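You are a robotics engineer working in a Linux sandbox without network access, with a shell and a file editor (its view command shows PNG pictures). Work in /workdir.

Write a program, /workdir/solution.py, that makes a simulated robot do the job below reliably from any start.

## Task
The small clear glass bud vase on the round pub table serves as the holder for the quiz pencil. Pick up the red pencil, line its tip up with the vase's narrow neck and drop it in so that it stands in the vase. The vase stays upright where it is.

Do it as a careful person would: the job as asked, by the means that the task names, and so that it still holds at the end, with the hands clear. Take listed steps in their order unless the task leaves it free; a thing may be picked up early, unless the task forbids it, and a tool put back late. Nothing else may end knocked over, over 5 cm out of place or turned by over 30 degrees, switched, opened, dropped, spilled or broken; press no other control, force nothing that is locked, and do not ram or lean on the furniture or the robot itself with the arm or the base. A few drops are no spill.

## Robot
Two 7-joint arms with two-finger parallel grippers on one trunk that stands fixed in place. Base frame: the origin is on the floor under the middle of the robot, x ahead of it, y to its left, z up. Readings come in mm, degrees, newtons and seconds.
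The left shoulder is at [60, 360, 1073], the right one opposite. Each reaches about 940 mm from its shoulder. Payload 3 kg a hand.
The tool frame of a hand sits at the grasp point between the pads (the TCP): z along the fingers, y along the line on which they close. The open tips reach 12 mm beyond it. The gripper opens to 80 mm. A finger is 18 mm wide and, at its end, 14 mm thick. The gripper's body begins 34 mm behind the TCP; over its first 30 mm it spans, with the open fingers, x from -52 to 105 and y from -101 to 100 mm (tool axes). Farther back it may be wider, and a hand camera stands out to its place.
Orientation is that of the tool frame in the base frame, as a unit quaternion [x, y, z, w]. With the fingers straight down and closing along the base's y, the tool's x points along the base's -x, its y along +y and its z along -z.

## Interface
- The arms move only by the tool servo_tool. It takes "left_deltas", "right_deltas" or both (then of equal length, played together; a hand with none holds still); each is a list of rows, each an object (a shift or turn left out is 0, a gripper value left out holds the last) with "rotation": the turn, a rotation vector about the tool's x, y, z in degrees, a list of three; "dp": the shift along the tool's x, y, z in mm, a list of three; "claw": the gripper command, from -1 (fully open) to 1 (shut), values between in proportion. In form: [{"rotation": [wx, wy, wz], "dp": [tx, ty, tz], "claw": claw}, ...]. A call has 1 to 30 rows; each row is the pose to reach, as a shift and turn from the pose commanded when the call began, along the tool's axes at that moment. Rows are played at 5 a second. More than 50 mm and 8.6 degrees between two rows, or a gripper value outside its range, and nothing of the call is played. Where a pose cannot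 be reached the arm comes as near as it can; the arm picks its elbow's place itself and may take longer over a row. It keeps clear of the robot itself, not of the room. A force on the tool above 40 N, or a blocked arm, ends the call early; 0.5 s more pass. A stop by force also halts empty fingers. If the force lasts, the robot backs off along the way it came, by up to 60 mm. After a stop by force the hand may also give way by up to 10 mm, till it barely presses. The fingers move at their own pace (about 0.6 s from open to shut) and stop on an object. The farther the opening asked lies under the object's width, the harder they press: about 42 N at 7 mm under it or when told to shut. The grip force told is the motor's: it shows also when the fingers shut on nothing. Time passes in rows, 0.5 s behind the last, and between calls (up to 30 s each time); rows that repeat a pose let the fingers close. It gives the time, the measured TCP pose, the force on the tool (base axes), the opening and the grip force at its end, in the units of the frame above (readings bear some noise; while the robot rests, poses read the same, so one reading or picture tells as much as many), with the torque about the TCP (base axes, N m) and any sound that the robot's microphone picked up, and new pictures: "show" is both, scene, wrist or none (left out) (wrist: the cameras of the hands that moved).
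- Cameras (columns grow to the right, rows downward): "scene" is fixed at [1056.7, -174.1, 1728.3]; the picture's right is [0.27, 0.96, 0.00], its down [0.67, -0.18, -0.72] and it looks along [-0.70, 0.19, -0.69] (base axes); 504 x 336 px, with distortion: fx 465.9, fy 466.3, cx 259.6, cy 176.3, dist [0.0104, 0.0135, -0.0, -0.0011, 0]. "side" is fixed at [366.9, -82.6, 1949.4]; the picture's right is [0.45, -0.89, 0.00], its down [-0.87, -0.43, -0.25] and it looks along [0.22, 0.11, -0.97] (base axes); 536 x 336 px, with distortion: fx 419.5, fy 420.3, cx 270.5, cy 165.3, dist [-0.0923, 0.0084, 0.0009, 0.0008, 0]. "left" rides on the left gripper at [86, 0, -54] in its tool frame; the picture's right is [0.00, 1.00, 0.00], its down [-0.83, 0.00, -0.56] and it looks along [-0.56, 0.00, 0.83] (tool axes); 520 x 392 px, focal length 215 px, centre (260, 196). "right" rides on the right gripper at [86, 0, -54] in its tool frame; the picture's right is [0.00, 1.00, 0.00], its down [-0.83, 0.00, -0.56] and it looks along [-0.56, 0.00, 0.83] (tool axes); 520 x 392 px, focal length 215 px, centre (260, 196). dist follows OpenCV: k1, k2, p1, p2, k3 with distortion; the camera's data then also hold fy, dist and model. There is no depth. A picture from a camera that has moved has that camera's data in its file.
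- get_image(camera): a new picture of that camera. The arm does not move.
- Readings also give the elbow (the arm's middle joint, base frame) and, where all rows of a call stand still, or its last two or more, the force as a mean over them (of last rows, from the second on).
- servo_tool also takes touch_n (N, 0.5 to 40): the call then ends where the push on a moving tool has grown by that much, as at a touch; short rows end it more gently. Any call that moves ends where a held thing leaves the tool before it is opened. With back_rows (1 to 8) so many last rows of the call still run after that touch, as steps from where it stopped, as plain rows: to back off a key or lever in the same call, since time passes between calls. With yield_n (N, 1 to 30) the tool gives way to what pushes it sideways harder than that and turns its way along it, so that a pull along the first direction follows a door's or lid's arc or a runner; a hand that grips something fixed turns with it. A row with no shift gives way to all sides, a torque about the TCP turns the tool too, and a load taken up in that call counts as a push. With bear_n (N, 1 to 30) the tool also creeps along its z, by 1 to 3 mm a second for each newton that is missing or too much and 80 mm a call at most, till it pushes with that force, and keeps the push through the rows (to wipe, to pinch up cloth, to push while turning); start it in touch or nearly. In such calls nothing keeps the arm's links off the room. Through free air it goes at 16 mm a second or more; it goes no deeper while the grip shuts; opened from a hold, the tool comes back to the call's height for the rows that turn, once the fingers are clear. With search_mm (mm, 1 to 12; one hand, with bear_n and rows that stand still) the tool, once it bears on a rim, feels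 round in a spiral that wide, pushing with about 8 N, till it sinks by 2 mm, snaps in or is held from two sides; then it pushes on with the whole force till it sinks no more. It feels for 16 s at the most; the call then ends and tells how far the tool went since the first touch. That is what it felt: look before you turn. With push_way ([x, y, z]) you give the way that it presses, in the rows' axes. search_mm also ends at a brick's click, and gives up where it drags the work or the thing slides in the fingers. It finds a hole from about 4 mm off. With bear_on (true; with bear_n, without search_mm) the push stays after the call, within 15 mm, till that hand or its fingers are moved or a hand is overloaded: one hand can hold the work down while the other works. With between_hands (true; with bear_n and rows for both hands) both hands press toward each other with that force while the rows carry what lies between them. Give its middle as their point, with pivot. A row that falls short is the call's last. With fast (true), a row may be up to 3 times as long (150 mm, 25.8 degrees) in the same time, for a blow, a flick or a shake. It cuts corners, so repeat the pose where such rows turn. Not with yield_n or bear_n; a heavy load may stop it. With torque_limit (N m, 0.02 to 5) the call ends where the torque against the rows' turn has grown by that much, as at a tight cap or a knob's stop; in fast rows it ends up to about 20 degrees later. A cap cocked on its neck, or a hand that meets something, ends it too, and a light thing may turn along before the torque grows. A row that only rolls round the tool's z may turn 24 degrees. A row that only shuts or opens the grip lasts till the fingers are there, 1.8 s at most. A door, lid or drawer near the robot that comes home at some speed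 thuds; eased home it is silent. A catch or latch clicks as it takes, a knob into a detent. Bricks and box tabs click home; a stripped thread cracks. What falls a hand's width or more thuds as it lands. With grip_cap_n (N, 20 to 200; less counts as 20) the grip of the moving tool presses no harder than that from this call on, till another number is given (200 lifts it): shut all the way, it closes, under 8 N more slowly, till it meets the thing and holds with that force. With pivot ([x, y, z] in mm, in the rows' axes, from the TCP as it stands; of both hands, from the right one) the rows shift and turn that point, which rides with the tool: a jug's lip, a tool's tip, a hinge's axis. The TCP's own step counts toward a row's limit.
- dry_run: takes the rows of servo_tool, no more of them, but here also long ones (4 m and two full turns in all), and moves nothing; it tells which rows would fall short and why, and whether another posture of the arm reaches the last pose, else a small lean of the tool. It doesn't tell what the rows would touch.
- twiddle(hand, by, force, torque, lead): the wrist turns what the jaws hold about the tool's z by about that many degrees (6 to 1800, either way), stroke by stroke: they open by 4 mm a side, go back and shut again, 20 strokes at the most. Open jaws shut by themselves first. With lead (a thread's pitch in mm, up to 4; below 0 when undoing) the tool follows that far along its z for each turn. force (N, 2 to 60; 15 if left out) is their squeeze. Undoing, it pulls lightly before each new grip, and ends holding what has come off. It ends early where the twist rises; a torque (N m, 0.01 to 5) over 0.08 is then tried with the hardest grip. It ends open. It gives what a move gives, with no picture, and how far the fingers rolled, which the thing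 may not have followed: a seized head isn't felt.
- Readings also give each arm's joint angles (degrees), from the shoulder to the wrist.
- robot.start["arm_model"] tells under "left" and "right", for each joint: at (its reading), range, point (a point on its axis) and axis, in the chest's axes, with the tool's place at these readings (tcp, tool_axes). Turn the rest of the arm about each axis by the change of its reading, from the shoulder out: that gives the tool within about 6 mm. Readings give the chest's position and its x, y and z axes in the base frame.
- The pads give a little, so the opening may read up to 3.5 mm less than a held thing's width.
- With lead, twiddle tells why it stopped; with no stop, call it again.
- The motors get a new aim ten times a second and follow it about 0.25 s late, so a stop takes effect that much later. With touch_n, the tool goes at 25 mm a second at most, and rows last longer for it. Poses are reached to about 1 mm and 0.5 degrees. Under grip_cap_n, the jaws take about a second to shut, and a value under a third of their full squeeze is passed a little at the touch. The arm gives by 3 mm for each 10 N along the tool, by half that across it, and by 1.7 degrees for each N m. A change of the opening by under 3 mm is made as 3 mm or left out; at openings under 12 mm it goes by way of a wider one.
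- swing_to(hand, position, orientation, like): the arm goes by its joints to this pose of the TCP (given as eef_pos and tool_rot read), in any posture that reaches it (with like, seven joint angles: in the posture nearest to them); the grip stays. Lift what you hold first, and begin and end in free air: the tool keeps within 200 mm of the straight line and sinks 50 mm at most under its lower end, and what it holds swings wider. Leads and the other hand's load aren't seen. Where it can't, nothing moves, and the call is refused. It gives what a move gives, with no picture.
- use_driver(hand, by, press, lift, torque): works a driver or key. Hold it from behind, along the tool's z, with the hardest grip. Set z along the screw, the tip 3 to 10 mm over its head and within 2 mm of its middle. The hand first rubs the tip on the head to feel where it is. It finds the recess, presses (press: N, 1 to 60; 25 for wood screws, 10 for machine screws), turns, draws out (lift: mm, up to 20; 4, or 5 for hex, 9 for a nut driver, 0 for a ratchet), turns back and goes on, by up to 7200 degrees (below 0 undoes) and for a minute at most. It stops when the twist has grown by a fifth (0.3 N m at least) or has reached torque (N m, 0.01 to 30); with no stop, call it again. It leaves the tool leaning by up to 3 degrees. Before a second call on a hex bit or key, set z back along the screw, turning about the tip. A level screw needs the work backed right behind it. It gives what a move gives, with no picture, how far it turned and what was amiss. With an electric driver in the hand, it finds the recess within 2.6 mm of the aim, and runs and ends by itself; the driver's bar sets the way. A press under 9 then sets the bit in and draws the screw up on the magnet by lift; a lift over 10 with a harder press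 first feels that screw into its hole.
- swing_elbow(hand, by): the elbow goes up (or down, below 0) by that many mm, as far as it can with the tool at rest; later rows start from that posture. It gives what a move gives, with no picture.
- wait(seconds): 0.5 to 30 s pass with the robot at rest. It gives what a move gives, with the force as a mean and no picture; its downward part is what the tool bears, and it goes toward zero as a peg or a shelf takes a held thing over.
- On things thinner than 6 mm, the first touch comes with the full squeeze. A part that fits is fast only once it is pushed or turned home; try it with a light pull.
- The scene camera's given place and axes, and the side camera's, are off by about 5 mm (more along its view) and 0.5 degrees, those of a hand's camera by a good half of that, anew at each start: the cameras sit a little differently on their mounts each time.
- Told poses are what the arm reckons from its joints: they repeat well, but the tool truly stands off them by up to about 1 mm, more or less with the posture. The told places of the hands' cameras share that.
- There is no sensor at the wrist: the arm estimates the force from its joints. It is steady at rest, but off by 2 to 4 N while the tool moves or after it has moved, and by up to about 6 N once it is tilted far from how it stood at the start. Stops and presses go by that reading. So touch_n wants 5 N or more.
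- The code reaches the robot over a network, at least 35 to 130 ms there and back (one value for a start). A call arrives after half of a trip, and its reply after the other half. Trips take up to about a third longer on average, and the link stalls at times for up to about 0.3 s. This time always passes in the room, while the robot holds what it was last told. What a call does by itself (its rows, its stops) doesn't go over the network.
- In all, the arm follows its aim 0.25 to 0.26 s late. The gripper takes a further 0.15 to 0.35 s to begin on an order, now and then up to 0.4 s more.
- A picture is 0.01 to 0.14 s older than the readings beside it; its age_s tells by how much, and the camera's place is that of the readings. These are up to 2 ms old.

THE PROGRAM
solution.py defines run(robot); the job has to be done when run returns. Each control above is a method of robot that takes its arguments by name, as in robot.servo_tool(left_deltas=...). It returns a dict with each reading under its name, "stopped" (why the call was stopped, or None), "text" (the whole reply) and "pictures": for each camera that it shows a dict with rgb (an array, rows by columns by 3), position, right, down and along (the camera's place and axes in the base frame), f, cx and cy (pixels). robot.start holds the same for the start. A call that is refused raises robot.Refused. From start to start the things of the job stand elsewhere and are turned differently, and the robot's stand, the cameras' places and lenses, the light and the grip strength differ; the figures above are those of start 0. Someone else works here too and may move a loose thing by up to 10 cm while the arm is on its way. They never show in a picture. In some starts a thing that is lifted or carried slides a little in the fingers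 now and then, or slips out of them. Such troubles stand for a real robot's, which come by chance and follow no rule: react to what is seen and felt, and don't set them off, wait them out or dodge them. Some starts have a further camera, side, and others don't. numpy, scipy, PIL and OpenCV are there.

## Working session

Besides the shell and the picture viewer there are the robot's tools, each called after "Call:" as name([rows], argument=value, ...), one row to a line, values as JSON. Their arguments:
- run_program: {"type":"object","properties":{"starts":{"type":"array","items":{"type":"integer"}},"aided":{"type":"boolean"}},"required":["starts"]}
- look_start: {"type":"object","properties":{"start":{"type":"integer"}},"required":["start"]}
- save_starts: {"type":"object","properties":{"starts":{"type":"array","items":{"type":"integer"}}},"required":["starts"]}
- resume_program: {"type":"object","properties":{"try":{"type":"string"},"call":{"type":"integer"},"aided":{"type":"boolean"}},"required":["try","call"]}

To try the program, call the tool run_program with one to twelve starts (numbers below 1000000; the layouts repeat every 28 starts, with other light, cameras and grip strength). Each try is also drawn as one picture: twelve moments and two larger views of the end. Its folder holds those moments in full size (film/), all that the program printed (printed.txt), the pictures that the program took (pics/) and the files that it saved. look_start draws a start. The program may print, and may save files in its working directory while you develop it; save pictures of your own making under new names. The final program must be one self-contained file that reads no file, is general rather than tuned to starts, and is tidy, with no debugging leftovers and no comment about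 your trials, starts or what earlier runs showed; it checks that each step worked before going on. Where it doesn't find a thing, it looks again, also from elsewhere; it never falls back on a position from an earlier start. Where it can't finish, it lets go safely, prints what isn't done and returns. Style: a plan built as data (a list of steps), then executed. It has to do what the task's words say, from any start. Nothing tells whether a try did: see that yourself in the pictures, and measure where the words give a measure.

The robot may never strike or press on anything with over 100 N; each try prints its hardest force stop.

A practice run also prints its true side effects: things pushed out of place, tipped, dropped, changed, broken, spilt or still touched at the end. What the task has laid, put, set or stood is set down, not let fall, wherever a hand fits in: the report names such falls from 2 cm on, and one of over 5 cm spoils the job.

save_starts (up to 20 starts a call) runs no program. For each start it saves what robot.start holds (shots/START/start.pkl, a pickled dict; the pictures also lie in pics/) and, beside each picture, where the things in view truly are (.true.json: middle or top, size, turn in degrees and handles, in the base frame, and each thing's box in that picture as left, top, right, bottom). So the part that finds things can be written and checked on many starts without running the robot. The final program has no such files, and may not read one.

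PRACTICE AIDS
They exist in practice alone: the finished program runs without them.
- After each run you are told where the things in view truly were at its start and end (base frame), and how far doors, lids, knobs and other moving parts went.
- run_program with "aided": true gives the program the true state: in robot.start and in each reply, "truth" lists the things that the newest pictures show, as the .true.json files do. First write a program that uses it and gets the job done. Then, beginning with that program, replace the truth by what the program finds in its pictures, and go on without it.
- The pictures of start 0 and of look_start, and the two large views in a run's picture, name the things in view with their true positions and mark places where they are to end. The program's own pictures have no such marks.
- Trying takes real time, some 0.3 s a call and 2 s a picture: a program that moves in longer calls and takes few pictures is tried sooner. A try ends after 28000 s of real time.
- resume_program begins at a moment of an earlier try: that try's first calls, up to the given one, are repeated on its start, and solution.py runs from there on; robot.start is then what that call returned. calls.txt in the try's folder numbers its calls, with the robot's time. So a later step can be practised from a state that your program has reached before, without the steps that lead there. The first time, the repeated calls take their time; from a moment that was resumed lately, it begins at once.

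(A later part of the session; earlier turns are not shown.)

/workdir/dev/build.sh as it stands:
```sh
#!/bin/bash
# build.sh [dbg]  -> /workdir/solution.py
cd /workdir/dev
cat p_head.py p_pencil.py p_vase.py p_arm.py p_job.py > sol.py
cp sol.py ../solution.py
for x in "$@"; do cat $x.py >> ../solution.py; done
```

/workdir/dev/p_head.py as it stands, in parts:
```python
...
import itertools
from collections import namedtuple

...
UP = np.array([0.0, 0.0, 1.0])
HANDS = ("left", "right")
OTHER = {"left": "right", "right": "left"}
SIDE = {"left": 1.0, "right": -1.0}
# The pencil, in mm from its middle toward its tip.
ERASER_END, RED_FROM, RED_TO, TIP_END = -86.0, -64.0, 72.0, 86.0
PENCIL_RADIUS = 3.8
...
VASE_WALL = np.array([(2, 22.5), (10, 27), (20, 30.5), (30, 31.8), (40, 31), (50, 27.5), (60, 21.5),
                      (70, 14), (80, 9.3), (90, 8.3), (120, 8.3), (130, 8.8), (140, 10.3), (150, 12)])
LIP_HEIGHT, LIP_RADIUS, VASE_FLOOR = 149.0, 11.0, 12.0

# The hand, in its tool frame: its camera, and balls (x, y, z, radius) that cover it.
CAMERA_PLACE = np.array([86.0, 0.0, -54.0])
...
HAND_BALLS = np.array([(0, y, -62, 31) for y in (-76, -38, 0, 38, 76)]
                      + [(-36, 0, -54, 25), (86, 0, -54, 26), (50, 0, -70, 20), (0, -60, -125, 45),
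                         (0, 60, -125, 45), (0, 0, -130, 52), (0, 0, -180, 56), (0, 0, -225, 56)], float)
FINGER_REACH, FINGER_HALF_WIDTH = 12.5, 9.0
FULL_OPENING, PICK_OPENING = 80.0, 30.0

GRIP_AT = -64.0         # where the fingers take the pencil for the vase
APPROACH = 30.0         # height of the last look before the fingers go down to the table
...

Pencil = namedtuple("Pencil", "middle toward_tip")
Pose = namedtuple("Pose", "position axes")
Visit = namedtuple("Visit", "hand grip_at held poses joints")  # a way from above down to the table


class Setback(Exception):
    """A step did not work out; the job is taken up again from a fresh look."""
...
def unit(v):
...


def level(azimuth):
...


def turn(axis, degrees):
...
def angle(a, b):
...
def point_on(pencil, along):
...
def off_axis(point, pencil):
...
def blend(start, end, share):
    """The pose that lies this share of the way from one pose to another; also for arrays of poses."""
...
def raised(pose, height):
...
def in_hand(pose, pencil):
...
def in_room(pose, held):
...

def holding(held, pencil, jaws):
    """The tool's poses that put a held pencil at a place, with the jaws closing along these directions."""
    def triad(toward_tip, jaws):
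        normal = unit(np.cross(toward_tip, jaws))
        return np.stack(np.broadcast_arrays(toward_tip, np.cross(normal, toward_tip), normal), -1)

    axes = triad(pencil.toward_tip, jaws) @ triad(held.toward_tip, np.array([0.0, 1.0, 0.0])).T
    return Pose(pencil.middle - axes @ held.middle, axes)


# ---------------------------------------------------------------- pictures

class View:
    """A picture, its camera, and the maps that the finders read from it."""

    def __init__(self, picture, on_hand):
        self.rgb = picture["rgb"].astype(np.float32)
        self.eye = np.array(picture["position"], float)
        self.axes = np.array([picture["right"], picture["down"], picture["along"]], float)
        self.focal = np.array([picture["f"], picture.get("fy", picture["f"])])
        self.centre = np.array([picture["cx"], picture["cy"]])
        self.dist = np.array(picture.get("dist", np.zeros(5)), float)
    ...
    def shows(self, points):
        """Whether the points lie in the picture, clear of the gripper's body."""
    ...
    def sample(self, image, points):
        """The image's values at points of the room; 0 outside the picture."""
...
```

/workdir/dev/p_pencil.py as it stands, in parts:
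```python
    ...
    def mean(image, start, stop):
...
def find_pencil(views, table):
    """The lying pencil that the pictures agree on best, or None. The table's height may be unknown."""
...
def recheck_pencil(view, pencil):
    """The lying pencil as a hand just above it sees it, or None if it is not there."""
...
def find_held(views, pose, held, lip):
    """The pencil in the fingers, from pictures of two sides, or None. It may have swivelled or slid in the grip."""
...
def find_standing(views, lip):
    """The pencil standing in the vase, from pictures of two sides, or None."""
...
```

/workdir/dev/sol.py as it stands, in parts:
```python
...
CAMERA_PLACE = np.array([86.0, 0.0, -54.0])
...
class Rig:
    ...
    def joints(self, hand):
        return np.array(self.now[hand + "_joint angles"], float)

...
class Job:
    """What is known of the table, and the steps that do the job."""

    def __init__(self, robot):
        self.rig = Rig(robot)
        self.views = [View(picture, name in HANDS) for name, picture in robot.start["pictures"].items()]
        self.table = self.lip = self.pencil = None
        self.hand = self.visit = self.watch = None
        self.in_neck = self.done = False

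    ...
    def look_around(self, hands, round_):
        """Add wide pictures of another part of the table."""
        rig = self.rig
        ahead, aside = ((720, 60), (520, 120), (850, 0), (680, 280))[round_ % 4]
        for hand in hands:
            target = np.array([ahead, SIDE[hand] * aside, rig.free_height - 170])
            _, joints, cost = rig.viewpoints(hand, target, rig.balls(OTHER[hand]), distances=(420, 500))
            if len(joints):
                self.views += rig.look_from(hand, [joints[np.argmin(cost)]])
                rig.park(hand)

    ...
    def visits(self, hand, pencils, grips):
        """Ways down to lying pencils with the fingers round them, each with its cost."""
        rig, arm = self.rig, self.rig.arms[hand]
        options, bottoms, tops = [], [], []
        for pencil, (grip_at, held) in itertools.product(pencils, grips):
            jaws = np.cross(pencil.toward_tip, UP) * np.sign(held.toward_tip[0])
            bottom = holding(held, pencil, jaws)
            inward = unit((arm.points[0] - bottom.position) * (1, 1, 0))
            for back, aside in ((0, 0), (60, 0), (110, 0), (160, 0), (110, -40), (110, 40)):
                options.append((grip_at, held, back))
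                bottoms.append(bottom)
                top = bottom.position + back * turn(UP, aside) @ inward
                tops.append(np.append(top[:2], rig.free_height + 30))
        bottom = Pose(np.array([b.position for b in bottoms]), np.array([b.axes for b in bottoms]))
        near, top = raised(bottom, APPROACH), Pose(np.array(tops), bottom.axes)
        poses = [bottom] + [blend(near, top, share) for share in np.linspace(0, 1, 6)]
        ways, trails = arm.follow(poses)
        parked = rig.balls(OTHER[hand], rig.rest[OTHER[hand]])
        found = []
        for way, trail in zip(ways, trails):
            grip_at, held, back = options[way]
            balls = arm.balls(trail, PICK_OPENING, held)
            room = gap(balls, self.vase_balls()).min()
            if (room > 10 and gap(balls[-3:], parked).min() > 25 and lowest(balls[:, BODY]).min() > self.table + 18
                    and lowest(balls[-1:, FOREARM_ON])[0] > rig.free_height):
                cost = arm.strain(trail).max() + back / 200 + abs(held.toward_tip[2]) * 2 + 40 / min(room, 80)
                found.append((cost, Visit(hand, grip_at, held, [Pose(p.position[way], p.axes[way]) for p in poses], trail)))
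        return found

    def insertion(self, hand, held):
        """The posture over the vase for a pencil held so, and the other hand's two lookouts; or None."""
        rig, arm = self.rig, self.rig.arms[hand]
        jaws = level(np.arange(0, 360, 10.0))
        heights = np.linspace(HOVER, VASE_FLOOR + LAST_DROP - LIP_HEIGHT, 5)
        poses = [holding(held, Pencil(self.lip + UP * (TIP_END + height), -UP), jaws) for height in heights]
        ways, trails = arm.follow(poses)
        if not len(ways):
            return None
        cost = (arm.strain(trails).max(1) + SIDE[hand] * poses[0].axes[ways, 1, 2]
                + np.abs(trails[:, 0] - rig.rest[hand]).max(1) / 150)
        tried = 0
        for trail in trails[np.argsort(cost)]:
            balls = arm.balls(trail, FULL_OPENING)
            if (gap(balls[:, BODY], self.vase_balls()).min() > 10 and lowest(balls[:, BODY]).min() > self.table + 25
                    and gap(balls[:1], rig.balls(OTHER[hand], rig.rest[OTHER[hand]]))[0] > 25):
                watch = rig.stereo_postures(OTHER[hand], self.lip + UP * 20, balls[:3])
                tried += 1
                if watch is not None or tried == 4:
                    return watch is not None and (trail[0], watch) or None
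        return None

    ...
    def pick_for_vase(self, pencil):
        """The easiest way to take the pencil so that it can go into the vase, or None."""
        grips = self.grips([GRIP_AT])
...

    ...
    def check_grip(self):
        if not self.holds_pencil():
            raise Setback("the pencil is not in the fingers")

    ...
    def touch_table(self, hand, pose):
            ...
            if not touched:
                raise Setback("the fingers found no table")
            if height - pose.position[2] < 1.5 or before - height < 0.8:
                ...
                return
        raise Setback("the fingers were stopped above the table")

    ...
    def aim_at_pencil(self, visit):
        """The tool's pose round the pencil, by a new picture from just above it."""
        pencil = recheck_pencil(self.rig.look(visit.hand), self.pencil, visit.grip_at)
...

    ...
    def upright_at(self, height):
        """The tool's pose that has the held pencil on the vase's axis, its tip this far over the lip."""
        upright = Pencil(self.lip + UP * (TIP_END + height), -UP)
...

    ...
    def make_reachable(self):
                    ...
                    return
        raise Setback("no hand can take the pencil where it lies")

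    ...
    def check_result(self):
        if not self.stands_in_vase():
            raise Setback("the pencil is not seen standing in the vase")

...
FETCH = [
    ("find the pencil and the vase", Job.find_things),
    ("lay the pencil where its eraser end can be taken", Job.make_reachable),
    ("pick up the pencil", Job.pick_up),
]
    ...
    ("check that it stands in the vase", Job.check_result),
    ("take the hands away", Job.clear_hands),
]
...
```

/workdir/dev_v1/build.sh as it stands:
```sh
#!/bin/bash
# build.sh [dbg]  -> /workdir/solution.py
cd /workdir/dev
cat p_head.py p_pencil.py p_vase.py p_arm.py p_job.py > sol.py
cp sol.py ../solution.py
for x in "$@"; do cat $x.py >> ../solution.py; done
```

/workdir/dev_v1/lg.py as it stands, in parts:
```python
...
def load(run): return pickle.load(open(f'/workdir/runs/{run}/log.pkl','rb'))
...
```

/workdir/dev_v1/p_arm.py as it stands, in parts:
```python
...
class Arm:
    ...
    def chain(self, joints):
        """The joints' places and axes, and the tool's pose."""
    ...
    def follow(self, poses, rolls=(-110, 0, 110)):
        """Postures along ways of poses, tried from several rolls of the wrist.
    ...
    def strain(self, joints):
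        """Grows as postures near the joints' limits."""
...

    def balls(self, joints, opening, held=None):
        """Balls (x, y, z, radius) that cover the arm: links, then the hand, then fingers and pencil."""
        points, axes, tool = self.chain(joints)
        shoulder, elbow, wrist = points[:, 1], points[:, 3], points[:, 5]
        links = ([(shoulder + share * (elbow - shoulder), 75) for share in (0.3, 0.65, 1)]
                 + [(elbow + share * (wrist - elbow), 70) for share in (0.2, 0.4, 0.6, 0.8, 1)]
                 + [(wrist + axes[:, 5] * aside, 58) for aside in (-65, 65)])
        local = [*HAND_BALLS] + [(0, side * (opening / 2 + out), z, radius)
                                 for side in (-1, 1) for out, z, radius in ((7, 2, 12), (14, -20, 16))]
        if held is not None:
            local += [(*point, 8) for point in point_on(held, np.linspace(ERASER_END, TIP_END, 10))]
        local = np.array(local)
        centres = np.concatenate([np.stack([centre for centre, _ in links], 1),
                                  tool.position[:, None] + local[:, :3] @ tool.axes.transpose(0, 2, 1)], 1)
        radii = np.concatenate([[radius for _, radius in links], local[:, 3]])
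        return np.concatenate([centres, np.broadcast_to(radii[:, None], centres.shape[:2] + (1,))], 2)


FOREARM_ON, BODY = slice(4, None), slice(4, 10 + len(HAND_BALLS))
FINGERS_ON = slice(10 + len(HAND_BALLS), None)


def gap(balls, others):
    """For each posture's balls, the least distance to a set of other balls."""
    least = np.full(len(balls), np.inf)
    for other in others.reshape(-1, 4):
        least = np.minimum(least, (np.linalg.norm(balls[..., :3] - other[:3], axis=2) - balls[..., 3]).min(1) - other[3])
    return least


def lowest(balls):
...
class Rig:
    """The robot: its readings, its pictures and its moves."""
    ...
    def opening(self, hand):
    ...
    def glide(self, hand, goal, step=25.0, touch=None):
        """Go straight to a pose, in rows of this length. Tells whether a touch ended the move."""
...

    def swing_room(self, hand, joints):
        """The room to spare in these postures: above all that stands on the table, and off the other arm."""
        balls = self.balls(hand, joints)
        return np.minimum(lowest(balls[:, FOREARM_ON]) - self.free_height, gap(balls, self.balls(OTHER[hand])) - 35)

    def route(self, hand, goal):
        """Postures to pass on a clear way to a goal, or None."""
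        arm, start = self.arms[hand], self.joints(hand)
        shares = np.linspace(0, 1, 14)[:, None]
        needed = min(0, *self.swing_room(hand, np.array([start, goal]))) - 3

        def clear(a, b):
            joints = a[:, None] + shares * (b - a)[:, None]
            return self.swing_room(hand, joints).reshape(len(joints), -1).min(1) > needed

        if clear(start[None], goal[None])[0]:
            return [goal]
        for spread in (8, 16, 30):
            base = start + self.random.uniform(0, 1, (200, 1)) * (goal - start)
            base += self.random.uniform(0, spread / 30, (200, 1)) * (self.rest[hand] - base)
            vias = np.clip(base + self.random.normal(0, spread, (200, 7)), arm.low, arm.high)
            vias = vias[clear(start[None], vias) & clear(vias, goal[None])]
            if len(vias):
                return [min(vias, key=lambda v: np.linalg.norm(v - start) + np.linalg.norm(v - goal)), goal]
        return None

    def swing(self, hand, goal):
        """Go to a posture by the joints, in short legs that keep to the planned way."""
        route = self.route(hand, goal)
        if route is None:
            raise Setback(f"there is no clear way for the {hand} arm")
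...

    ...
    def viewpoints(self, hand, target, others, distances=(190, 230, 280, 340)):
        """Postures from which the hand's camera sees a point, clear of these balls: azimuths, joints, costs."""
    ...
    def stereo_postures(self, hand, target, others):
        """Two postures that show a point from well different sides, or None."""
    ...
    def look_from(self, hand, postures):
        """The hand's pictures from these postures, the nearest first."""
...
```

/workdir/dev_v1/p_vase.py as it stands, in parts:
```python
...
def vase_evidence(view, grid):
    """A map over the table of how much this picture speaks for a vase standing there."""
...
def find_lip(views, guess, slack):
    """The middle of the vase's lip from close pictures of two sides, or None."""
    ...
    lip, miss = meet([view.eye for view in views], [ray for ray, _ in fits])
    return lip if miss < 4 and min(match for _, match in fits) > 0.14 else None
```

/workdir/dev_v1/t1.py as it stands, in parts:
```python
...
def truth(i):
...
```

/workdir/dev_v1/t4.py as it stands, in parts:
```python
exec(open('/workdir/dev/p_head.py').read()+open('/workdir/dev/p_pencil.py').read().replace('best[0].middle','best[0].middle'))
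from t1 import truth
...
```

```bash
cd /workdir/dev; python3 - <<'EOF'
s=open('p_head.py').read()
s=s.replace('-86.0, -64.0, 72.0, 86.0','-86.0, -64.0, 74.0, 86.0')
a=s.index('GRIP_AT ='); b=s.index('Pencil = namedtuple')
s=s[:a]+'''GRIP_AT = -62.0         # where the fingers take the pencil for the vase
APPROACH = 30.0         # height of the look before the fingers go down to the table
HOVER = 26.0            # height of the tip over the lip while it is lined up
LAST_DROP = 6.0         # what is left for the pencil to fall when the fingers open
GRID_STEP = 3.0
LIP_MATCH = 0.14        # how clearly the vase's outline has to show in a close picture
ATTEMPTS = 14

LOOSE, HELD, RELEASED, STANDING = "loose", "held", "released", "standing"  # what the pencil is

'''+s[b:]
s=s.replace('''Visit = namedtuple("Visit", "hand grip_at held poses joints")  # a way from above down to the table
''','''Grip = namedtuple("Grip", "at camera_side lean")
Visit = namedtuple("Visit", "hand grip held poses joints")  # a way between the table and the free air above
Step = namedtuple("Step", "name action stages")
''')
s=s.replace('''def holding(held''','''def held_by(grip):
    """Where a pencil lies in the hand when the fingertips take it off the table with this grip."""
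    sine, cosine = np.sin(np.radians(grip.lean)), np.cos(np.radians(grip.lean))
    toward_tip = np.array([grip.camera_side * cosine, 0, sine])
    down = np.array([-grip.camera_side * sine, 0, cosine])
    depth = FINGER_REACH * cosine + FINGER_HALF_WIDTH * abs(sine) - PENCIL_RADIUS
    return Pencil(down * depth + toward_tip * (FINGER_REACH * sine - grip.at), toward_tip)


def holding(held''')
s=s.replace('''    return Pose(pencil.middle - axes @ held.middle, axes)
''','''    return Pose(pencil.middle - axes @ held.middle, axes)


def from_above(held, pencil):
    """The tool's pose that has a held pencil lying level at a place."""
    return holding(held, pencil, np.cross(pencil.toward_tip, UP) * np.sign(held.toward_tip[0]))


def deepest_tip(held):
    """How far below the lip the tip can go before it nears the vase's floor, or the fingers the lip."""
    corners = np.array(list(itertools.product((-FINGER_HALF_WIDTH, FINGER_HALF_WIDTH), [0], (-10, FINGER_REACH))))
    free_length = ((point_on(held, TIP_END) - corners) @ held.toward_tip).min()
    return min(LIP_HEIGHT - VASE_FLOOR - LAST_DROP, free_length - 8)
''')
open('p_head.py','w').write(s)

s=open('p_vase.py').read()
s=s.replace('> 0.14 else None','> LIP_MATCH else None')
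s+='''

def shows_vase(view, lip):
    return fit_lip(view, lip, 8)[1] > LIP_MATCH


def clutter(views, spot):
    """How far from bare the table looks round a spot. The plainest picture counts: an arm may be in the others."""
    patch = (point_on(spot, np.arange(-112, 113, 4))[:, None]
             + np.arange(-48, 49, 4)[:, None] * np.cross(UP, spot.toward_tip))
    greys = [np.log(view.sample(view.rgb, patch).mean(2) + 12) for view in views if view.shows(patch).all()]
    return min((np.percentile(np.abs(grey - cv2.blur(grey, (7, 7))), 99) for grey in greys), default=1.0)
'''
open('p_vase.py','w').write(s)

s=open('p_arm.py').read()
a=s.index('    def balls(self, joints, opening'); b=s.index('def gap(')
s=s[:a]+'''    def balls(self, joints, opening, held=None):
        """Balls (x, y, z, radius) that cover the arm: its links, then the hand."""
        points, axes, tool = self.chain(joints)
        shoulder, elbow, wrist = points[:, 1], points[:, 3], points[:, 5]
        links = ([(shoulder + share * (elbow - shoulder), 75) for share in (0.3, 0.65, 1)]
                 + [(elbow + share * (wrist - elbow), 70) for share in (0.2, 0.4, 0.6, 0.8, 1)]
                 + [(wrist + axes[:, 5] * aside, 58) for aside in (-65, 65)])
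        links = np.stack([np.insert(centres, 3, radius, 1) for centres, radius in links], 1)
        return np.concatenate([links, hand_balls(tool, opening, held)], 1)


FOREARM_ON, BODY = slice(4, None), slice(4, 10 + len(HAND_BALLS))  # BODY leaves out fingers and pencil


def hand_balls(pose, opening, held=None):
    """Balls that cover the gripper's body, its fingers and what they hold; also for arrays of poses."""
    local = [*HAND_BALLS] + [(0, side * (opening / 2 + out), z, radius)
                             for side in (-1, 1) for out, z, radius in ((7, 2, 12), (14, -20, 16))]
    if held is not None:
        local += [(*point, 8) for point in point_on(held, np.linspace(ERASER_END, TIP_END, 10))]
    local = np.array(local)
    centres = pose.position[..., None, :] + local[:, :3] @ np.swapaxes(pose.axes, -1, -2)
    return np.concatenate([centres, np.broadcast_to(local[:, 3:], centres.shape[:-1] + (1,))], -1)


'''+s[b:]
s=s.replace('''    least = np.full(len(balls), np.inf)
    for other in others.reshape(-1, 4):
        least = np.minimum(least, (np.linalg.norm(balls[..., :3] - other[:3], axis=2) - balls[..., 3]).min(1) - other[3])
    return least
''','''    return np.min([(np.linalg.norm(balls[..., :3] - other[:3], axis=-1) - balls[..., 3]).min(-1) - other[3]
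                   for other in others.reshape(-1, 4)], 0)
''')
a=s.index('    def swing_room'); b=s.index('    def swing(self')
s=s[:a]+'''    def swing_room(self, hand, joints):
        """The room to spare in these postures: above all that stands on the table, and off the other arm."""
        balls = self.balls(hand, joints)
        return np.stack([lowest(balls[:, FOREARM_ON]) - self.free_height, gap(balls, self.balls(OTHER[hand])) - 35], 1)

    def route(self, hand, goal):
        """Postures to pass on a clear way to a goal, or None."""
        arm, start = self.arms[hand], self.joints(hand)
        shares = np.linspace(0, 1, 14)[:, None]
        room = self.swing_room(hand, np.array([start, goal]))
        if room[1].min() < -20:
            return None
        needed = np.minimum(room.min(0), 0) - 3

        def clear(a, b):
            joints = a[:, None] + shares * (b - a)[:, None]
            return (self.swing_room(hand, joints) > needed).reshape(len(joints), -1).all(1)

        if clear(start[None], goal[None])[0]:
            return [goal]
        for spread in (8, 16, 30, 45):
            base = start + self.random.uniform(0, 1, (200, 1)) * (goal - start)
            base += self.random.uniform(0, min(spread / 30, 1), (200, 1)) * (self.rest[hand] - base)
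            vias = np.clip(base + self.random.normal(0, spread, (200, 7)), arm.low, arm.high)
            vias = vias[clear(start[None], vias) & clear(vias, goal[None])]
            if len(vias):
                return [min(vias, key=lambda v: np.linalg.norm(v - start) + np.linalg.norm(v - goal)), goal]
        return None

'''+s[b:]
open('p_arm.py','w').write(s)
EOF
cat > p_job.py <<'EOF'


# ---------------------------------------------------------------- the job

class Job:
    """What is known of the table, and the steps that do the job."""

    def __init__(self, robot):
        self.rig = Rig(robot)
        self.views = [View(picture, name in HANDS) for name, picture in robot.start["pictures"].items()]
        self.stage = LOOSE
        self.table = self.lip = self.pencil = None
        self.table_touched = False
        self.hand = None            # the hand that last went for the pencil
        self.pick = None            # the visit by which the pencil is to be taken for the vase
        self.watch = None           # the other hand's two postures for lining up
        self.way_up = []            # the poses that lead the hand back into free air, while it is down
        self.misses = Counter()     # how often each hand's grip has failed to get the pencil
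        self.setbacks_in_grip = 0

    # ------------------------------------------------------------ looking

    def free_hands(self):
        return [OTHER[self.hand]] if self.stage == HELD else list(HANDS)

    def look_afresh(self):
        """Forget the old pictures, and take wide ones with the free hands out of the way."""
        self.park(self.free_hands())
        self.views = [self.rig.look(camera) for camera in self.rig.fixed_cameras + self.free_hands()]

    def look_around(self, round_):
        """Add wide pictures of another part of the table."""
        rig = self.rig
        ahead, aside = ((720, 60), (520, 120), (850, 0), (680, 280))[round_ % 4]
        self.park(self.free_hands())
        for hand in self.free_hands():
            target = np.array([ahead, SIDE[hand] * aside, rig.free_height - 170])
            _, joints, cost = rig.viewpoints(hand, target, rig.balls(OTHER[hand]), distances=(420, 500))
            if len(joints):
                self.views += rig.look_from(hand, [joints[np.argmin(cost)]])
                rig.park(hand)

    def look_closely(self, point):
        """Two close pictures of a point from different sides, or None."""
        for hand in sorted(self.free_hands(), key=lambda hand: -SIDE[hand] * point[1]):
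            if OTHER[hand] in self.free_hands():
                self.rig.park(OTHER[hand])
            postures = self.rig.stereo_postures(hand, point, self.rig.balls(OTHER[hand]))
            if postures is not None:
                self.views += self.rig.look_from(hand, postures)
                return self.views[-2:]
        return None

    def lip_guesses(self):
        """Where the vase's lip may be: where it last was, then the places that the outline in all pictures favours."""
        if self.lip is not None:
            yield self.lip
        x, y = np.meshgrid(np.arange(340, 1050, GRID_STEP), np.arange(-450, 450, GRID_STEP))
        grid = np.dstack([x, y, np.full_like(x, self.table)])
        evidence, counted = np.zeros(x.shape), 0
        for round_ in range(8):
            evidence += sum(vase_evidence(view, grid) for view in self.views[counted:])
            counted = len(self.views)
            guess = grid.reshape(-1, 3)[np.argmax(evidence)] + UP * LIP_HEIGHT
            yield guess
            evidence[np.hypot(x - guess[0], y - guess[1]) < 9] = -np.inf
            if round_ % 2:
                self.look_around(round_ // 2)

    def search_pencil(self):
        for round_ in range(5):
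            if round_:
                self.look_around(round_ - 1)
            pencil = find_pencil(self.views, self.table)
            if pencil is not None:
                return pencil
        raise Setback("no pencil was seen on the table")

    def keep_above(self, height):
        """Have the arms swing clear of what stands this high on the table."""
        self.rig.free_height = self.table + height + 12

    def vase_balls(self):
        heights = np.arange(15, 150, 15.0)
        return np.array([(*self.lip[:2], self.table + z, np.interp(z, *VASE_WALL.T) + 3) for z in heights])

    # ------------------------------------------------------------ planning

    def visits(self, hand, pencils, holds):
        """Ways down to lying pencils with the fingers round them, each with its cost."""
        rig, arm = self.rig, self.rig.arms[hand]
        options, bottoms, tops = [], [], []
        for pencil, (grip, held) in itertools.product(pencils, holds):
            bottom = from_above(held, pencil)
            inward = unit((arm.points[0] - bottom.position) * (1, 1, 0))
            for back, aside in ((0, 0), (60, 0), (110, 0), (160, 0), (110, -40), (110, 40)):
                options.append((grip, held, back))
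                bottoms.append(bottom)
                top = bottom.position + back * turn(UP, aside) @ inward
                tops.append(np.append(top[:2], self.table + LIP_HEIGHT + 42))
        if not options:
            return []
        bottom = Pose(np.array([b.position for b in bottoms]), np.array([b.axes for b in bottoms]))
        near, top = raised(bottom, APPROACH), Pose(np.array(tops), bottom.axes)
        poses = [bottom] + [blend(near, top, share) for share in np.linspace(0, 1, 6)]
        parked = rig.balls(OTHER[hand], rig.rest[OTHER[hand]])
        found = []
        for way, trail in zip(*arm.follow(poses)):
            grip, held, back = options[way]
            balls = arm.balls(trail, PICK_OPENING, held)
            room = gap(balls, self.vase_balls()).min()
            if (room > 10 and gap(balls[-3:], parked).min() > 25 and lowest(balls[:, BODY]).min() > self.table + 18
                    and lowest(balls[-1:, FOREARM_ON])[0] > rig.free_height):
                cost = (arm.strain(trail).max() + back / 200 + 2 * abs(held.toward_tip[2]) + 40 / min(room, 80)
                        + 2 * self.misses[hand, grip])
                found.append((cost, Visit(hand, grip, held, [Pose(p.position[way], p.axes[way]) for p in poses], trail)))
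        return found

    def picks(self, pencil, places):
        """Ways to take a lying pencil at one of these places along it, the easiest first."""
        grips = itertools.starmap(Grip, itertools.product(places, (1, -1), (0, 12, -12, 22, -22)))
        holds = [(grip, held_by(grip)) for grip in grips]
        found = [option for hand in HANDS for option in self.visits(hand, [pencil], holds)]
        return [visit for _, visit in sorted(found, key=lambda option: option[0] + abs(option[1].grip.at) / 100)]

    def put_downs(self, hand, held):
        """Ways to lay a held pencil on a bare spot before the robot, well clear of the vase; the best first."""
        along = np.linspace(ERASER_END, TIP_END, 9)
        found = []
        for x, y, heading in itertools.product((620, 680), (-120, -40, 40, 120), (-50, 0, 50)):
            spot = Pencil(np.array([x, y, self.table + PENCIL_RADIUS]), level(heading))
            if np.linalg.norm((point_on(spot, along) - self.lip)[:, :2], axis=1).min() > 140:
                extra = np.linalg.norm(spot.middle - self.pencil.middle) / 200 + 10 * clutter(self.views, spot)
                found += [(cost + extra, visit) for cost, visit in self.visits(hand, [spot], [(None, held)])]
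        return [visit for _, visit in sorted(found, key=lambda option: option[0])]

    def insertion(self, hand, held):
        """The posture over the vase for a pencil held so, and the other hand's two lookouts; or None."""
        rig, arm = self.rig, self.rig.arms[hand]
        jaws = level(np.arange(0, 360, 10.0))
        heights = [HOVER + 30, *np.linspace(HOVER, -deepest_tip(held), 5)]
        poses = [holding(held, Pencil(self.lip + UP * (TIP_END + height), -UP), jaws) for height in heights]
        ways, trails = arm.follow(poses)
        if not len(ways) or deepest_tip(held) < LIP_HEIGHT - VASE_FLOOR - 30:
            return None
        cost = (arm.strain(trails).max(1) + SIDE[hand] * poses[0].axes[ways, 1, 2]
                + np.abs(trails[:, 0] - rig.rest[hand]).max(1) / 150)
        parked = rig.balls(OTHER[hand], rig.rest[OTHER[hand]])
        clear = []
        for trail in trails[np.argsort(cost)]:
            balls = arm.balls(trail, FULL_OPENING)
            if (gap(balls[:, BODY], self.vase_balls()).min() > 10 and lowest(balls[:, BODY]).min() > self.table + 25
                    and gap(balls[0], parked) > 25):
                clear.append((trail[0], balls[:4]))
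        for posture, balls in clear[:12:2]:
            watch = rig.stereo_postures(OTHER[hand], self.lip + UP * 20, balls)
            if watch is not None:
                return posture, watch
        return None

    def pick_for_vase(self, pencil):
        """The easiest way to take the pencil so that it can go into the vase, or None."""
        refuted = set()
        for visit in self.picks(pencil, [GRIP_AT]):
            if (visit.hand, visit.grip) not in refuted and self.insertion(visit.hand, visit.held):
                return visit
            refuted.add((visit.hand, visit.grip))
        return None

    # ------------------------------------------------------------ handling

    def park(self, hands):
        """Put these hands to rest; the one nearer to its rest makes room first."""
        rig = self.rig
        for hand in sorted(hands, key=lambda hand: rig.route(hand, rig.rest[hand]) is None):
            rig.park(hand)

    def holds_pencil(self):
        return 3 < self.rig.opening(self.hand) < 11

    def check_grip(self):
        if not self.holds_pencil():
            raise Setback("the pencil is not in the fingers")

    def release(self, opening):
        self.rig.grip(self.hand, opening)
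        self.rig.held[self.hand] = None

    def check_vase(self, visit):
        """Have the other hand make sure that the vase has not been moved."""
        rig, other = self.rig, OTHER[visit.hand]
        _, joints, cost = rig.viewpoints(other, self.lip, rig.arms[visit.hand].balls(visit.joints[::2], PICK_OPENING))
        lookouts = joints[np.argsort(cost)][:12:5]
        if len(lookouts) and not any(shows_vase(*rig.look_from(other, [posture]), self.lip) for posture in lookouts):
            raise Setback("the vase is not seen where it stood")

    def go_over(self, visit):
        self.rig.park(OTHER[visit.hand])
        self.rig.swing(visit.hand, visit.joints[-1])

    def go_down(self, visit):
        self.way_up = [visit.poses[1], visit.poses[-1]]
        self.rig.glide(self.hand, visit.poses[1])

    def go_up(self):
        """Straight up to the first pose's height, then on into free air."""
        rig = self.rig
        if self.way_up:
            here = rig.pose(self.hand)
            below = self.way_up[0].position[2] - here.position[2]
            if below > 3:
                rig.glide(self.hand, raised(here, below), step=8)
        for pose in self.way_up[1:]:
            rig.glide(self.hand, pose, step=16)
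        self.way_up = []

    def touch_table(self, pose):
        """Lower the fingers to the table; gives how far above the pose they came to rest."""
        rig = self.rig
        for _ in range(4):
            before = rig.pose(self.hand).position[2]
            if not rig.glide(self.hand, raised(pose, -8), step=3, touch=6):
                raise Setback("the fingers found no table")
            height = rig.pose(self.hand).position[2]
            if height - pose.position[2] < 1.5 or before - height < 0.8:
                break
        return height - pose.position[2]

    def aim_at_pencil(self, visit):
        """The tool's pose round the pencil, by a new picture from just above it."""
        expected = Pencil(np.append(self.pencil.middle[:2], self.table + PENCIL_RADIUS), self.pencil.toward_tip)
        pencil = recheck_pencil(self.rig.look(self.hand), expected)
        if pencil is None:
            raise Setback("the pencil is not seen where it lay")
        self.pencil = pencil
        pose = from_above(visit.held, pencil)
        if gap(hand_balls(pose, PICK_OPENING), self.vase_balls()) < 4:
            raise Setback("the pencil lies too near the vase for this grip")
        return pose

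    def straddle(self, visit):
        """Set the open fingers on the table on both sides of the pencil."""
        goal = self.aim_at_pencil(visit)
        for _ in range(3):
            self.rig.glide(self.hand, raised(goal, 12), step=5, touch=12)
            above = self.touch_table(goal)
            if above > (4 if self.table_touched else 9):
                raise Setback("the fingers were stopped above the table")
            if not self.table_touched:
                self.table += above
            goal = self.aim_at_pencil(visit)
            if np.linalg.norm((goal.position - self.rig.pose(self.hand).position)[:2]) < 5:
                return
        raise Setback("the fingers could not be set round the pencil")

    def take(self, visit):
        rig, self.hand = self.rig, visit.hand
        rig.grip(self.hand, PICK_OPENING)
        self.go_over(visit)
        self.check_vase(visit)
        self.misses[visit.hand, visit.grip] += 0.5
        self.go_down(visit)
        self.straddle(visit)
        rig.grip(self.hand, 0)
        self.check_grip()
        self.misses.clear()
        self.stage, self.table_touched, self.setbacks_in_grip = HELD, True, 0
        rig.held[self.hand] = visit.held
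        self.go_up()
        self.check_grip()

    def lay(self, visit):
        """From the top of a visit, lay the held pencil on the table."""
        self.go_down(visit)
        self.check_grip()
        self.touch_table(visit.poses[0])
        self.pencil = in_room(visit.poses[0], visit.held)
        self.release(PICK_OPENING)
        self.stage = LOOSE
        self.go_up()

    def upright_at(self, height):
        """The tool's pose that has the held pencil on the vase's axis, its tip this far over the lip."""
        held = self.rig.held[self.hand]
        upright = Pencil(self.lip + UP * (TIP_END + max(height, -deepest_tip(held))), -UP)
        return holding(held, upright, self.rig.pose(self.hand).axes[:, 1])

    def sight_pencil(self, views):
        """Bring the held pencil's place up to date; gives how far its axis misses the lip's middle, and its tilt."""
        self.check_grip()
        pose = self.rig.pose(self.hand)
        pencil = find_held(views, pose, self.rig.held[self.hand], self.lip)
        if pencil is None:
            raise Setback("the pencil is not seen in the fingers")
        self.rig.held[self.hand] = in_hand(pose, pencil)
        return off_axis(self.lip, pencil), angle(pencil.toward_tip, -UP)

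    # ------------------------------------------------------------ the steps

    def gauge_table(self):
        if self.table is None:
            self.table = self.search_pencil().middle[2] - PENCIL_RADIUS
            self.keep_above(LIP_HEIGHT)

    def find_vase(self):
        for guess in self.lip_guesses():
            views = self.look_closely(guess)
            if views is None:
                continue
            lip = find_lip(views, guess, 14)
            if self.stage == LOOSE and find_standing(views, guess if lip is None else lip):
                self.stage = STANDING
                return
            if lip is not None:
                self.lip = lip
                if not self.table_touched:
                    self.table = lip[2] - LIP_HEIGHT
                return
        raise Setback("no vase was seen on the table")

    def find_lying_pencil(self):
        self.pencil = self.search_pencil()
        self.keep_above(LIP_HEIGHT)

    def bring_into_reach(self):
        self.pick = self.pick_for_vase(self.pencil)
        if self.pick is not None:
            return
        for pick in self.picks(self.pencil, (-62, -30, 0, 30, 60))[:16]:
            for place in self.put_downs(pick.hand, pick.held)[:4]:
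                self.pick = self.pick_for_vase(in_room(place.poses[0], pick.held))
                if self.pick is not None:
                    self.take(pick)
                    self.go_over(place)
                    self.check_vase(place)
                    self.lay(place)
                    return
        raise Setback("no hand can take the pencil where it lies")

    def pick_up(self):
        self.take(self.pick)

    def carry(self):
        rig = self.rig
        plan = self.insertion(self.hand, rig.held[self.hand])
        if plan is None:
            raise Setback("it cannot go into the vase as it is held")
        posture, self.watch = plan
        rig.park(OTHER[self.hand])
        rig.swing(self.hand, posture)
        self.check_grip()
        rig.grip(OTHER[self.hand], FULL_OPENING)

    def line_up(self):
        corrected = False
        for _ in range(8):
            views = self.rig.look_from(OTHER[self.hand], self.watch)
            lip = find_lip(views, self.lip, 14)
            if lip is None:
                raise Setback("the vase is not seen where it stood")
            self.lip = lip
            miss, tilt = self.sight_pencil(views)
            if corrected and miss < 1.5 and tilt < 1.2:
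                return
            corrected = tilt < 5
            if corrected:
                self.rig.glide(self.hand, self.upright_at(HOVER), step=4)
            else:
                self.carry()
        raise Setback("the tip does not stay over the neck")

    def lower(self):
        rig = self.rig
        self.way_up = [raised(rig.pose(self.hand), 20)]
        for height, look in ((8, False), (-12, True), (-35, False), (-60, True), (-85, False), (-110, False)):
            if rig.glide(self.hand, self.upright_at(height), step=5, touch=12):
                raise Setback("a force stopped it on its way down")
            self.check_grip()
            if look:
                views = rig.look_from(OTHER[self.hand], self.watch)
                miss, tilt = self.sight_pencil(views)
                if miss > 4 or tilt > 4 or not any(shows_vase(view, self.lip) for view in views):
                    raise Setback("it is not seen in the neck")
        rig.glide(self.hand, self.upright_at(-LIP_HEIGHT), step=4, touch=8)
        self.check_grip()

    def let_go(self):
        self.release(50)
        self.stage = RELEASED
        self.keep_above(STANDING_HEIGHT)
        self.go_up()

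    def check_result(self):
        views = self.look_closely(self.lip)
        if views is None or not find_standing(views, self.lip):
            raise Setback("the pencil is not seen standing in the vase")
        self.stage = STANDING

    def clear_hands(self):
        self.park(HANDS)

    def get_clear(self):
        if self.stage == RELEASED or self.stage == HELD and not self.holds_pencil():
            self.stage = LOOSE
            self.keep_above(STANDING_HEIGHT)
        if self.stage != HELD and self.hand is not None and self.rig.opening(self.hand) < PICK_OPENING - 5:
            self.release(PICK_OPENING)
        self.go_up()

    def drop_bad_grip(self):
        self.setbacks_in_grip += 1
        if self.setbacks_in_grip >= 3:
            self.lay_back()

    def lay_back(self):
        places = self.put_downs(self.hand, self.rig.held[self.hand])
        if not places:
            raise Setback("there is no place to lay it")
        self.go_over(places[0])
        self.lay(places[0])


ANY = (LOOSE, HELD, RELEASED, STANDING)
PLAN = [
    Step("gauge the table's height", Job.gauge_table, (LOOSE,)),
    Step("find the vase", Job.find_vase, (LOOSE, HELD)),
    Step("find the pencil", Job.find_lying_pencil, (LOOSE,)),
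    Step("lay the pencil where its eraser end can be taken", Job.bring_into_reach, (LOOSE,)),
    Step("pick up the pencil", Job.pick_up, (LOOSE,)),
    Step("carry the pencil upright over the vase", Job.carry, (HELD,)),
    Step("line the tip up with the neck", Job.line_up, (HELD,)),
    Step("lower the pencil into the vase", Job.lower, (HELD,)),
    Step("drop the pencil in", Job.let_go, (HELD,)),
    Step("check the result", Job.check_result, (RELEASED,)),
    Step("take the hands away", Job.clear_hands, (STANDING,)),
]
RECOVER = [
    Step("get clear of table and vase", Job.get_clear, ANY),
    Step("lay the pencil down for a new grip", Job.drop_bad_grip, (HELD,)),
    Step("look at the table anew", Job.look_afresh, (LOOSE, HELD)),
]
GIVE_UP = [
    Step("get clear of table and vase", Job.get_clear, ANY),
    Step("lay the pencil back on the table", Job.lay_back, (HELD,)),
    Step("take the hands away", Job.clear_hands, ANY),
]


def execute(job, steps):
    """Do the steps that apply to the pencil's stage; gives what could not be done, or None."""
    for step in steps:
        if job.stage in step.stages:
            try:
                step.action(job)
            except (Setback, job.rig.robot.Refused) as trouble:
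                print(f"Could not {step.name}: {trouble}")
                return step.name
    return None


def run(robot):
    job = Job(robot)
    for attempt in range(ATTEMPTS):
        undone = execute(job, RECOVER + PLAN if attempt else PLAN)
        if undone is None:
            print("Done: the pencil stands in the vase.")
            return
    for _ in range(3):
        if execute(job, GIVE_UP) is None:
            break
    print(f"Not done: could not {undone}.")
EOF
python3 - <<'EOF'
s=open('/workdir/dev/p_head.py').read()
s=s.replace('from collections import namedtuple','from collections import Counter, namedtuple')
s=s.replace('''149.0, 11.0, 12.0
''','''149.0, 11.0, 12.0
STANDING_HEIGHT = VASE_FLOOR + TIP_END - ERASER_END
''')
open('/workdir/dev/p_head.py','w').write(s)
EOF
cat > dbg.py <<'EOF'


# ======================= development wrapper =======================
import pickle, time, traceback, builtins
_LOG, _DET, _JOB = [], [], []
_run = run
def _d(*a): _DET.append(' '.join(str(x) for x in a))
def print(*a):
    builtins.print(*[str(x)[:170] for x in a]); _d(*a)
def _truth(reply):
    return {t['name']: t for t in reply.get('truth', []) or [] if 'centre' in t}
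def _now(n): return {k: v for k, v in n.items() if k not in ('pictures', 'text', 'truth')}
class _Spy:
    def __init__(s, robot):
        s.r = robot; s.start = robot.start; s.Refused = robot.Refused; s.now = robot.start; s.truth = _truth(robot.start); s.n = 0; s.step = ''
        for c, p in robot.start['pictures'].items():
            _LOG.append(dict(n=0, cam=c, pic=p, truth=dict(s.truth), step='start', now=_now(s.now)))
    def __getattr__(s, name):
        f = getattr(s.r, name)
        def call(**kw):
            s.n += 1
            try: r = f(**kw)
            except s.r.Refused as e:
                _d('   REFUSED', s.n, name, e); raise
            if 'left_eef_pos' in r: s.now = r
            if r.get('stopped'): _d('   stop', s.n, r['stopped'][:130], s.now['left_eef_pos'], s.now['right_eef_pos'], s.now['left_contact_force'], s.now['right_contact_force'])
            for k in r:
                if 'sound' in k or 'hear' in k: _d('   SOUND', s.n, k, r[k])
            t = _truth(r); j = _JOB[0] if _JOB else None
            k = 'bud vase'
            if k in t and k in s.truth and np.linalg.norm(np.subtract(t[k]['centre'], s.truth[k]['centre'])) > 1.5:
                print('   VASE MOVED', s.n, s.step, s.truth[k]['centre'], '->', t[k]['centre'], t[k]['tilt'])
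            if 'pencil' in t and 'pencil' in s.truth and j and j.stage == LOOSE and np.linalg.norm(np.subtract(t['pencil']['centre'], s.truth['pencil']['centre'])) > 2.5:
                _d('   PENCIL', s.n, s.now['time'], s.truth['pencil']['centre'], '->', t['pencil']['centre'], t['pencil']['yaw'], t['pencil']['tilt'])
            s.truth.update(t)
            for c, p in (r.get('pictures') or {}).items():
                _LOG.append(dict(n=s.n, cam=c, pic=p, truth=dict(s.truth), fresh=list(t), step=s.step, now=_now(s.now), stage=j and j.stage,
                                 lip=j and j.lip, hand=j and j.hand, held=j and j.hand and j.rig.held[j.hand] and tuple(j.rig.held[j.hand]), pencil=j and j.pencil and tuple(j.pencil), table=j and j.table))
            return r
        return call
_init = Job.__init__
def _new(self, robot):
    _init(self, robot); _JOB.append(self)
Job.__init__ = _new
def _wrap(f):
    def g(job):
        spy = job.rig.robot; spy.step = f.__name__; t = time.process_time()
        try: return f(job)
        finally: _d(f'[{spy.n:3d} t={spy.now["time"]:.0f} cpu {time.process_time()-t:.0f}] {f.__name__}', job.hand, job.stage, 'table', job.table and round(job.table, 1), 'lip', job.lip is not None and job.lip.round(1), 'pencil', job.pencil is not None and job.pencil.middle.round(1), job.pick and job.pick.grip)
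    return g
for _l in (PLAN, RECOVER, GIVE_UP): _l[:] = [Step(s.name, _wrap(s.action), s.stages) for s in _l]
_fit_lip = fit_lip
def fit_lip(view, guess, slack):
    r = _fit_lip(view, guess, slack); _d(f'      lip match {r[1]:.2f}'); return r
_measure = Job.sight_pencil
def _m(job, *a, **k):
    r = _measure(job, *a, **k); spy = job.rig.robot; T = spy.truth; h = job.rig.held[job.hand]
    txt = ''
    if 'pencil' in T and h is not None:
        p = in_room(job.rig.pose(job.hand), h)
        txt = f" true p-v {np.subtract(T['pencil']['centre'], T['bud vase']['centre']) - (0, 0, 74)} tilt {T['pencil']['tilt']} est {(p.middle - job.lip).round(1)}"
    _d('   measure', spy.n, np.round(r, 1), 'held', h.middle.round(1), np.degrees(h.toward_tip[1:]).round(1), txt)
    return r
Job.sight_pencil = _m
def run(robot):
    np.set_printoptions(suppress=True, linewidth=200)
    try: _run(_Spy(robot))
    finally:
        pickle.dump(_LOG, open('log.pkl', 'wb')); open('detail.txt', 'w').write('\n'.join(_DET) + '\n')
EOF
cat > rep.sh <<'EOF'
#!/bin/bash
# rep.sh runglob [width] : compact report
for d in $(ls -d /workdir/runs/$1* | sort -V); do echo "== $d"; grep -v "REFUSED\|as much as was asked\|gauge_table\|let_go\|clear_hands\|look_afresh\|drop_bad" $d/detail.txt | tr -s ' ' | awk '/lip match/{printf "%s ", $3; next}{print}' | cut -c1-${2:-170}; done
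EOF
./build.sh dbg; cat t5.py; cat t1.py | head -20; nproc
```

```text
from sol import *
from t1 import truth
import pickle,time,sys
class Fake: pass
for i in map(int,sys.argv[1:]):
    s=pickle.load(open(f'/workdir/shots/{i}/start.pkl','rb')); T=truth(i); t=T['pencil']
    r=Fake(); r.start=s; t0=time.time()
    j=Job(r); j.set_table(1066.); j.lip=np.array([*T['vase'],1215.]); j.pencil=Pencil(np.array(t['centre']),level(t['yaw']))
    p=find_pencil(j.views,None)
    v=j.pick_for_vase(j.pencil)
    print(i,(p.middle-t['centre']).round(1),round(angle(p.toward_tip,level(t['yaw'])),1),end=' ')
    if v is None: print('NO DIRECT',round(time.time()-t0,1)); continue
    q,w=j.insertion(v.hand,v.held)
    tool=j.rig.arms[OTHER[v.hand]].chain(w)[2]; eye=tool.position+tool.axes@CAMERA_PLACE; d=j.lip+UP*20-eye
    print(v.hand,v.held.toward_tip.round(2),q.round().astype(int),'az',np.degrees(np.arctan2(d[:,1],d[:,0])).round(),np.linalg.norm(d,axis=1).round(),w[:,6].round(),round(time.time()-t0,1))
import sys; sys.path.insert(0,'/workdir/dev')
from vase import *
import pickle,json,glob,time
def truth(i):
    d={}
    for f in glob.glob(f'/workdir/shots/{i}/pics/*.true.json'):
        for o in json.load(open(f))['things']:
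            if o['name']=='bud vase': d['vase']=np.array((o.get('centre') or o['top'])[:2])
            else: d[o['name']]=o
    return d
if __name__=='__main__':
    xs,ys=np.arange(400,1000,2.5),np.arange(-380,380,2.5)
    X,Y=np.meshgrid(xs,ys); feet=np.stack([X,Y,1066+0*X],-1).reshape(-1,3)
    out={}
    t=time.time()
    for i in range(40):
        s=pickle.load(open(f'/workdir/shots/{i}/start.pkl','rb'))
        out[i]={c:parts(p,field(p),feet).reshape(X.shape+(3,)).astype(np.float16) for c,p in s['pictures'].items()}
    print(time.time()-t)
    pickle.dump(out,open('/workdir/dev/maps.pkl','wb'))
2
```

```bash
cd /workdir/dev; python3 - <<'EOF'
s=open('p_job.py').read()
s=s.replace("+ 2 * self.misses[hand, grip])","+ 2 * max(self.misses[hand, grip] - 1, 0))")
s=s.replace("self.misses[visit.hand, visit.grip] += 0.5","self.misses[visit.hand, visit.grip] += 1")
s=s.replace("""                self.table += above
""","""                self.table += above
                self.keep_above(LIP_HEIGHT)
""")
open('p_job.py','w').write(s)
EOF
./build.sh dbg; cat > t5.py <<'EOF'
from sol import *
from t1 import truth
import pickle,time,sys
np.set_printoptions(suppress=True, linewidth=200)
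class Fake: pass
def setq(rig,hand,q):
    rig.now=dict(rig.now); rig.now[hand+'_joint angles']=q
def edge(rig,hand,goal,held):
    r=rig.route(hand,goal)
    if r is None: return None
    q=[rig.joints(hand)]+r; qs=np.vstack([np.linspace(a,b,15) for a,b in zip(q,q[1:])])
    t=rig.arms[hand].chain(qs)[2]; m=t.position+t.axes@held.middle
    return len(r), round(476-np.hypot(m[:,0]-926,m[:,1]-7).max()), round(m[:,2].max()-1066), round(np.abs(np.diff(q,axis=0)).max(1).sum())
def mk(i):
    s=pickle.load(open(f'/workdir/shots/{i}/start.pkl','rb')); T=truth(i); t=T['pencil']
    r=Fake(); r.start=s
    j=Job(r); j.table=1066.; j.keep_above(LIP_HEIGHT); j.lip=np.array([*T['vase'],1215.]); j.pencil=Pencil(np.array(t['centre'],float),level(t['yaw']))
    return j,T
if __name__=='__main__':
  for i in map(int,sys.argv[1:]):
    t0=time.time(); j,T=mk(i); t=T['pencil']
    p=find_pencil(j.views,1066.)
    v=j.pick_for_vase(j.pencil)
    print(i,round((p.middle-t['centre'])@p.toward_tip,1),end=' ')
    if v is None:
        for pick in j.picks(j.pencil, (-62, -30, 0, 30, 60))[:16]:
            for place in j.put_downs(pick.hand, pick.held)[:4]:
                v = j.pick_for_vase(in_room(place.poses[0], pick.held))
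                if v: break
            if v: break
        if v is None: print('FAIL'); continue
        setq(j.rig,OTHER[pick.hand],j.rig.rest[OTHER[pick.hand]]); setq(j.rig,pick.hand,pick.joints[-1]); j.rig.held[pick.hand]=pick.held
        print('RELOC',pick.hand,tuple(pick.grip),in_room(place.poses[0], pick.held).middle[:2].round(),edge(j.rig,pick.hand,place.joints[-1],pick.held),end=' '); j.rig.held[pick.hand]=None
    q,w=j.insertion(v.hand,v.held)
    setq(j.rig,OTHER[v.hand],j.rig.rest[OTHER[v.hand]]); setq(j.rig,v.hand,v.joints[-1]); j.rig.held[v.hand]=v.held
    tool=j.rig.arms[OTHER[v.hand]].chain(w)[2]; eye=tool.position+tool.axes@CAMERA_PLACE; d=j.lip+UP*20-eye
    print(v.hand,tuple(v.grip),'edge',edge(j.rig,v.hand,q,v.held),'az',np.degrees(np.arctan2(d[:,1],d[:,0])).round(),np.linalg.norm(d,axis=1).round(),round(time.time()-t0,1))
EOF
export OMP_NUM_THREADS=1; (python3 t5.py $(seq 0 13) > /tmp/a.txt &  python3 t5.py $(seq 14 27) > /tmp/b.txt; wait); cat /tmp/a.txt /tmp/b.txt
```

```text
0 2.5 left (-62.0, 1, 0) edge (2, 146, 291, 100) az [20. 90.] [190. 190.] 2.0
1 1.2 right (-62.0, -1, 0) edge (1, 129, 320, 231) az [-90. -20.] [230. 280.] 2.4
2 0.2 right (-62.0, -1, -22) edge (2, 83, 307, 94) az [-20. -90.] [190. 190.] 2.4
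3 -2.2 right (-62.0, -1, 0) edge (1, 87, 291, 137) az [-100.  -40.] [230. 190.] 1.7
4 3.9 left (-62.0, -1, 0) edge (1, 141, 291, 166) az [20. 80.] [280. 230.] 1.4
5 -4.0 RELOC left (30, 1, 0) [ 620. -120.] (1, 112, 185, 46) right (-62.0, -1, 0) edge (1, 145, 291, 116) az [-100.  -30.] [190. 190.] 3.9
6 -1.5 RELOC left (60, 1, -12) [620.  40.] (1, 168, 181, 66) right (-62.0, -1, 0) edge (1, 168, 291, 109) az [-80. -30.] [340. 280.] 3.2
7 0.3 left (-62.0, -1, 0) edge (1, 75, 291, 81) az [20. 80.] [280. 230.] 2.2
8 3.6 right (-62.0, 1, 12) edge (2, 39, 310, 89) az [ -30. -100.] [190. 190.] 2.4
9 -0.7 left (-62.0, 1, 0) edge (1, 111, 291, 64) az [20. 80.] [280. 230.] 1.8
10 2.9 RELOC left (0, -1, 0) [620. 120.] (1, 150, 186, 44) right (-62.0, 1, 0) edge (2, 121, 301, 85) az [-70. -30.] [230. 280.] 4.3
11 -1.0 left (-62.0, -1, 0) edge (1, 80, 291, 134) az [ 30. 100.] [190. 190.] 2.1
12 -1.5 left (-62.0, -1, 0) edge (1, -75, 298, 130) az [ 40. 110.] [190. 190.] 1.9
13 -3.0 RELOC left (30, 1, 0) [620. 120.] (1, 150, 182, 7) left (-62.0, 1, 0) edge (2, 106, 322, 87) az [100.  30.] [190. 190.] 4.3
14 0.4 left (-62.0, 1, 0) edge (2, 32, 327, 91) az [ 30. 100.] [190. 190.] 2.0
15 -2.9 right (-62.0, -1, 0) edge (1, 191, 291, 91) az [-80. -20.] [230. 280.] 2.3
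16 -11.0 left (-62.0, 1, 0) edge (2, 126, 291, 84) az [30. 80.] [280. 340.] 2.2
17 1.7 left (-62.0, -1, -12) edge (1, 142, 296, 257) az [ 30. 100.] [190. 190.] 1.8
18 -1.0 RELOC left (60, 1, -12) [620. 120.] (1, 150, 181, 92) left (-62.0, 1, 0) edge (2, 105, 325, 88) az [100.  30.] [190. 190.] 3.6
19 4.0 left (-62.0, -1, 0) edge (1, 144, 291, 82) az [110.  70.] [280. 340.] 2.2
20 -2.3 left (-62.0, 1, 0) edge (2, 68, 352, 88) az [20. 90.] [190. 190.] 2.5
21 -3.9 right (-62.0, -1, 0) edge (1, 162, 291, 88) az [-20. -80.] [280. 230.] 1.9
22 1.1 right (-62.0, 1, 0) edge (1, 42, 291, 86) az [-70. -20.] [280. 280.] 2.0
23 -1.8 left (-62.0, -1, -22) edge (2, 111, 291, 97) az [ 30. 100.] [190. 190.] 2.5
24 3.1 left (-62.0, -1, 0) edge (1, 152, 291, 171) az [ 40. 100.] [190. 190.] 1.5
25 -0.5 left (-62.0, 1, 0) edge (2, 118, 295, 80) az [30. 80.] [280. 230.] 1.9
26 0.4 right (-62.0, -1, 0) edge (2, 97, 291, 94) az [ -30. -100.] [190. 230.] 2.3
27 0.6 left (-62.0, 1, 22) edge (2, 184, 291, 72) az [ 50. 110.] [190. 190.] 2.2
```

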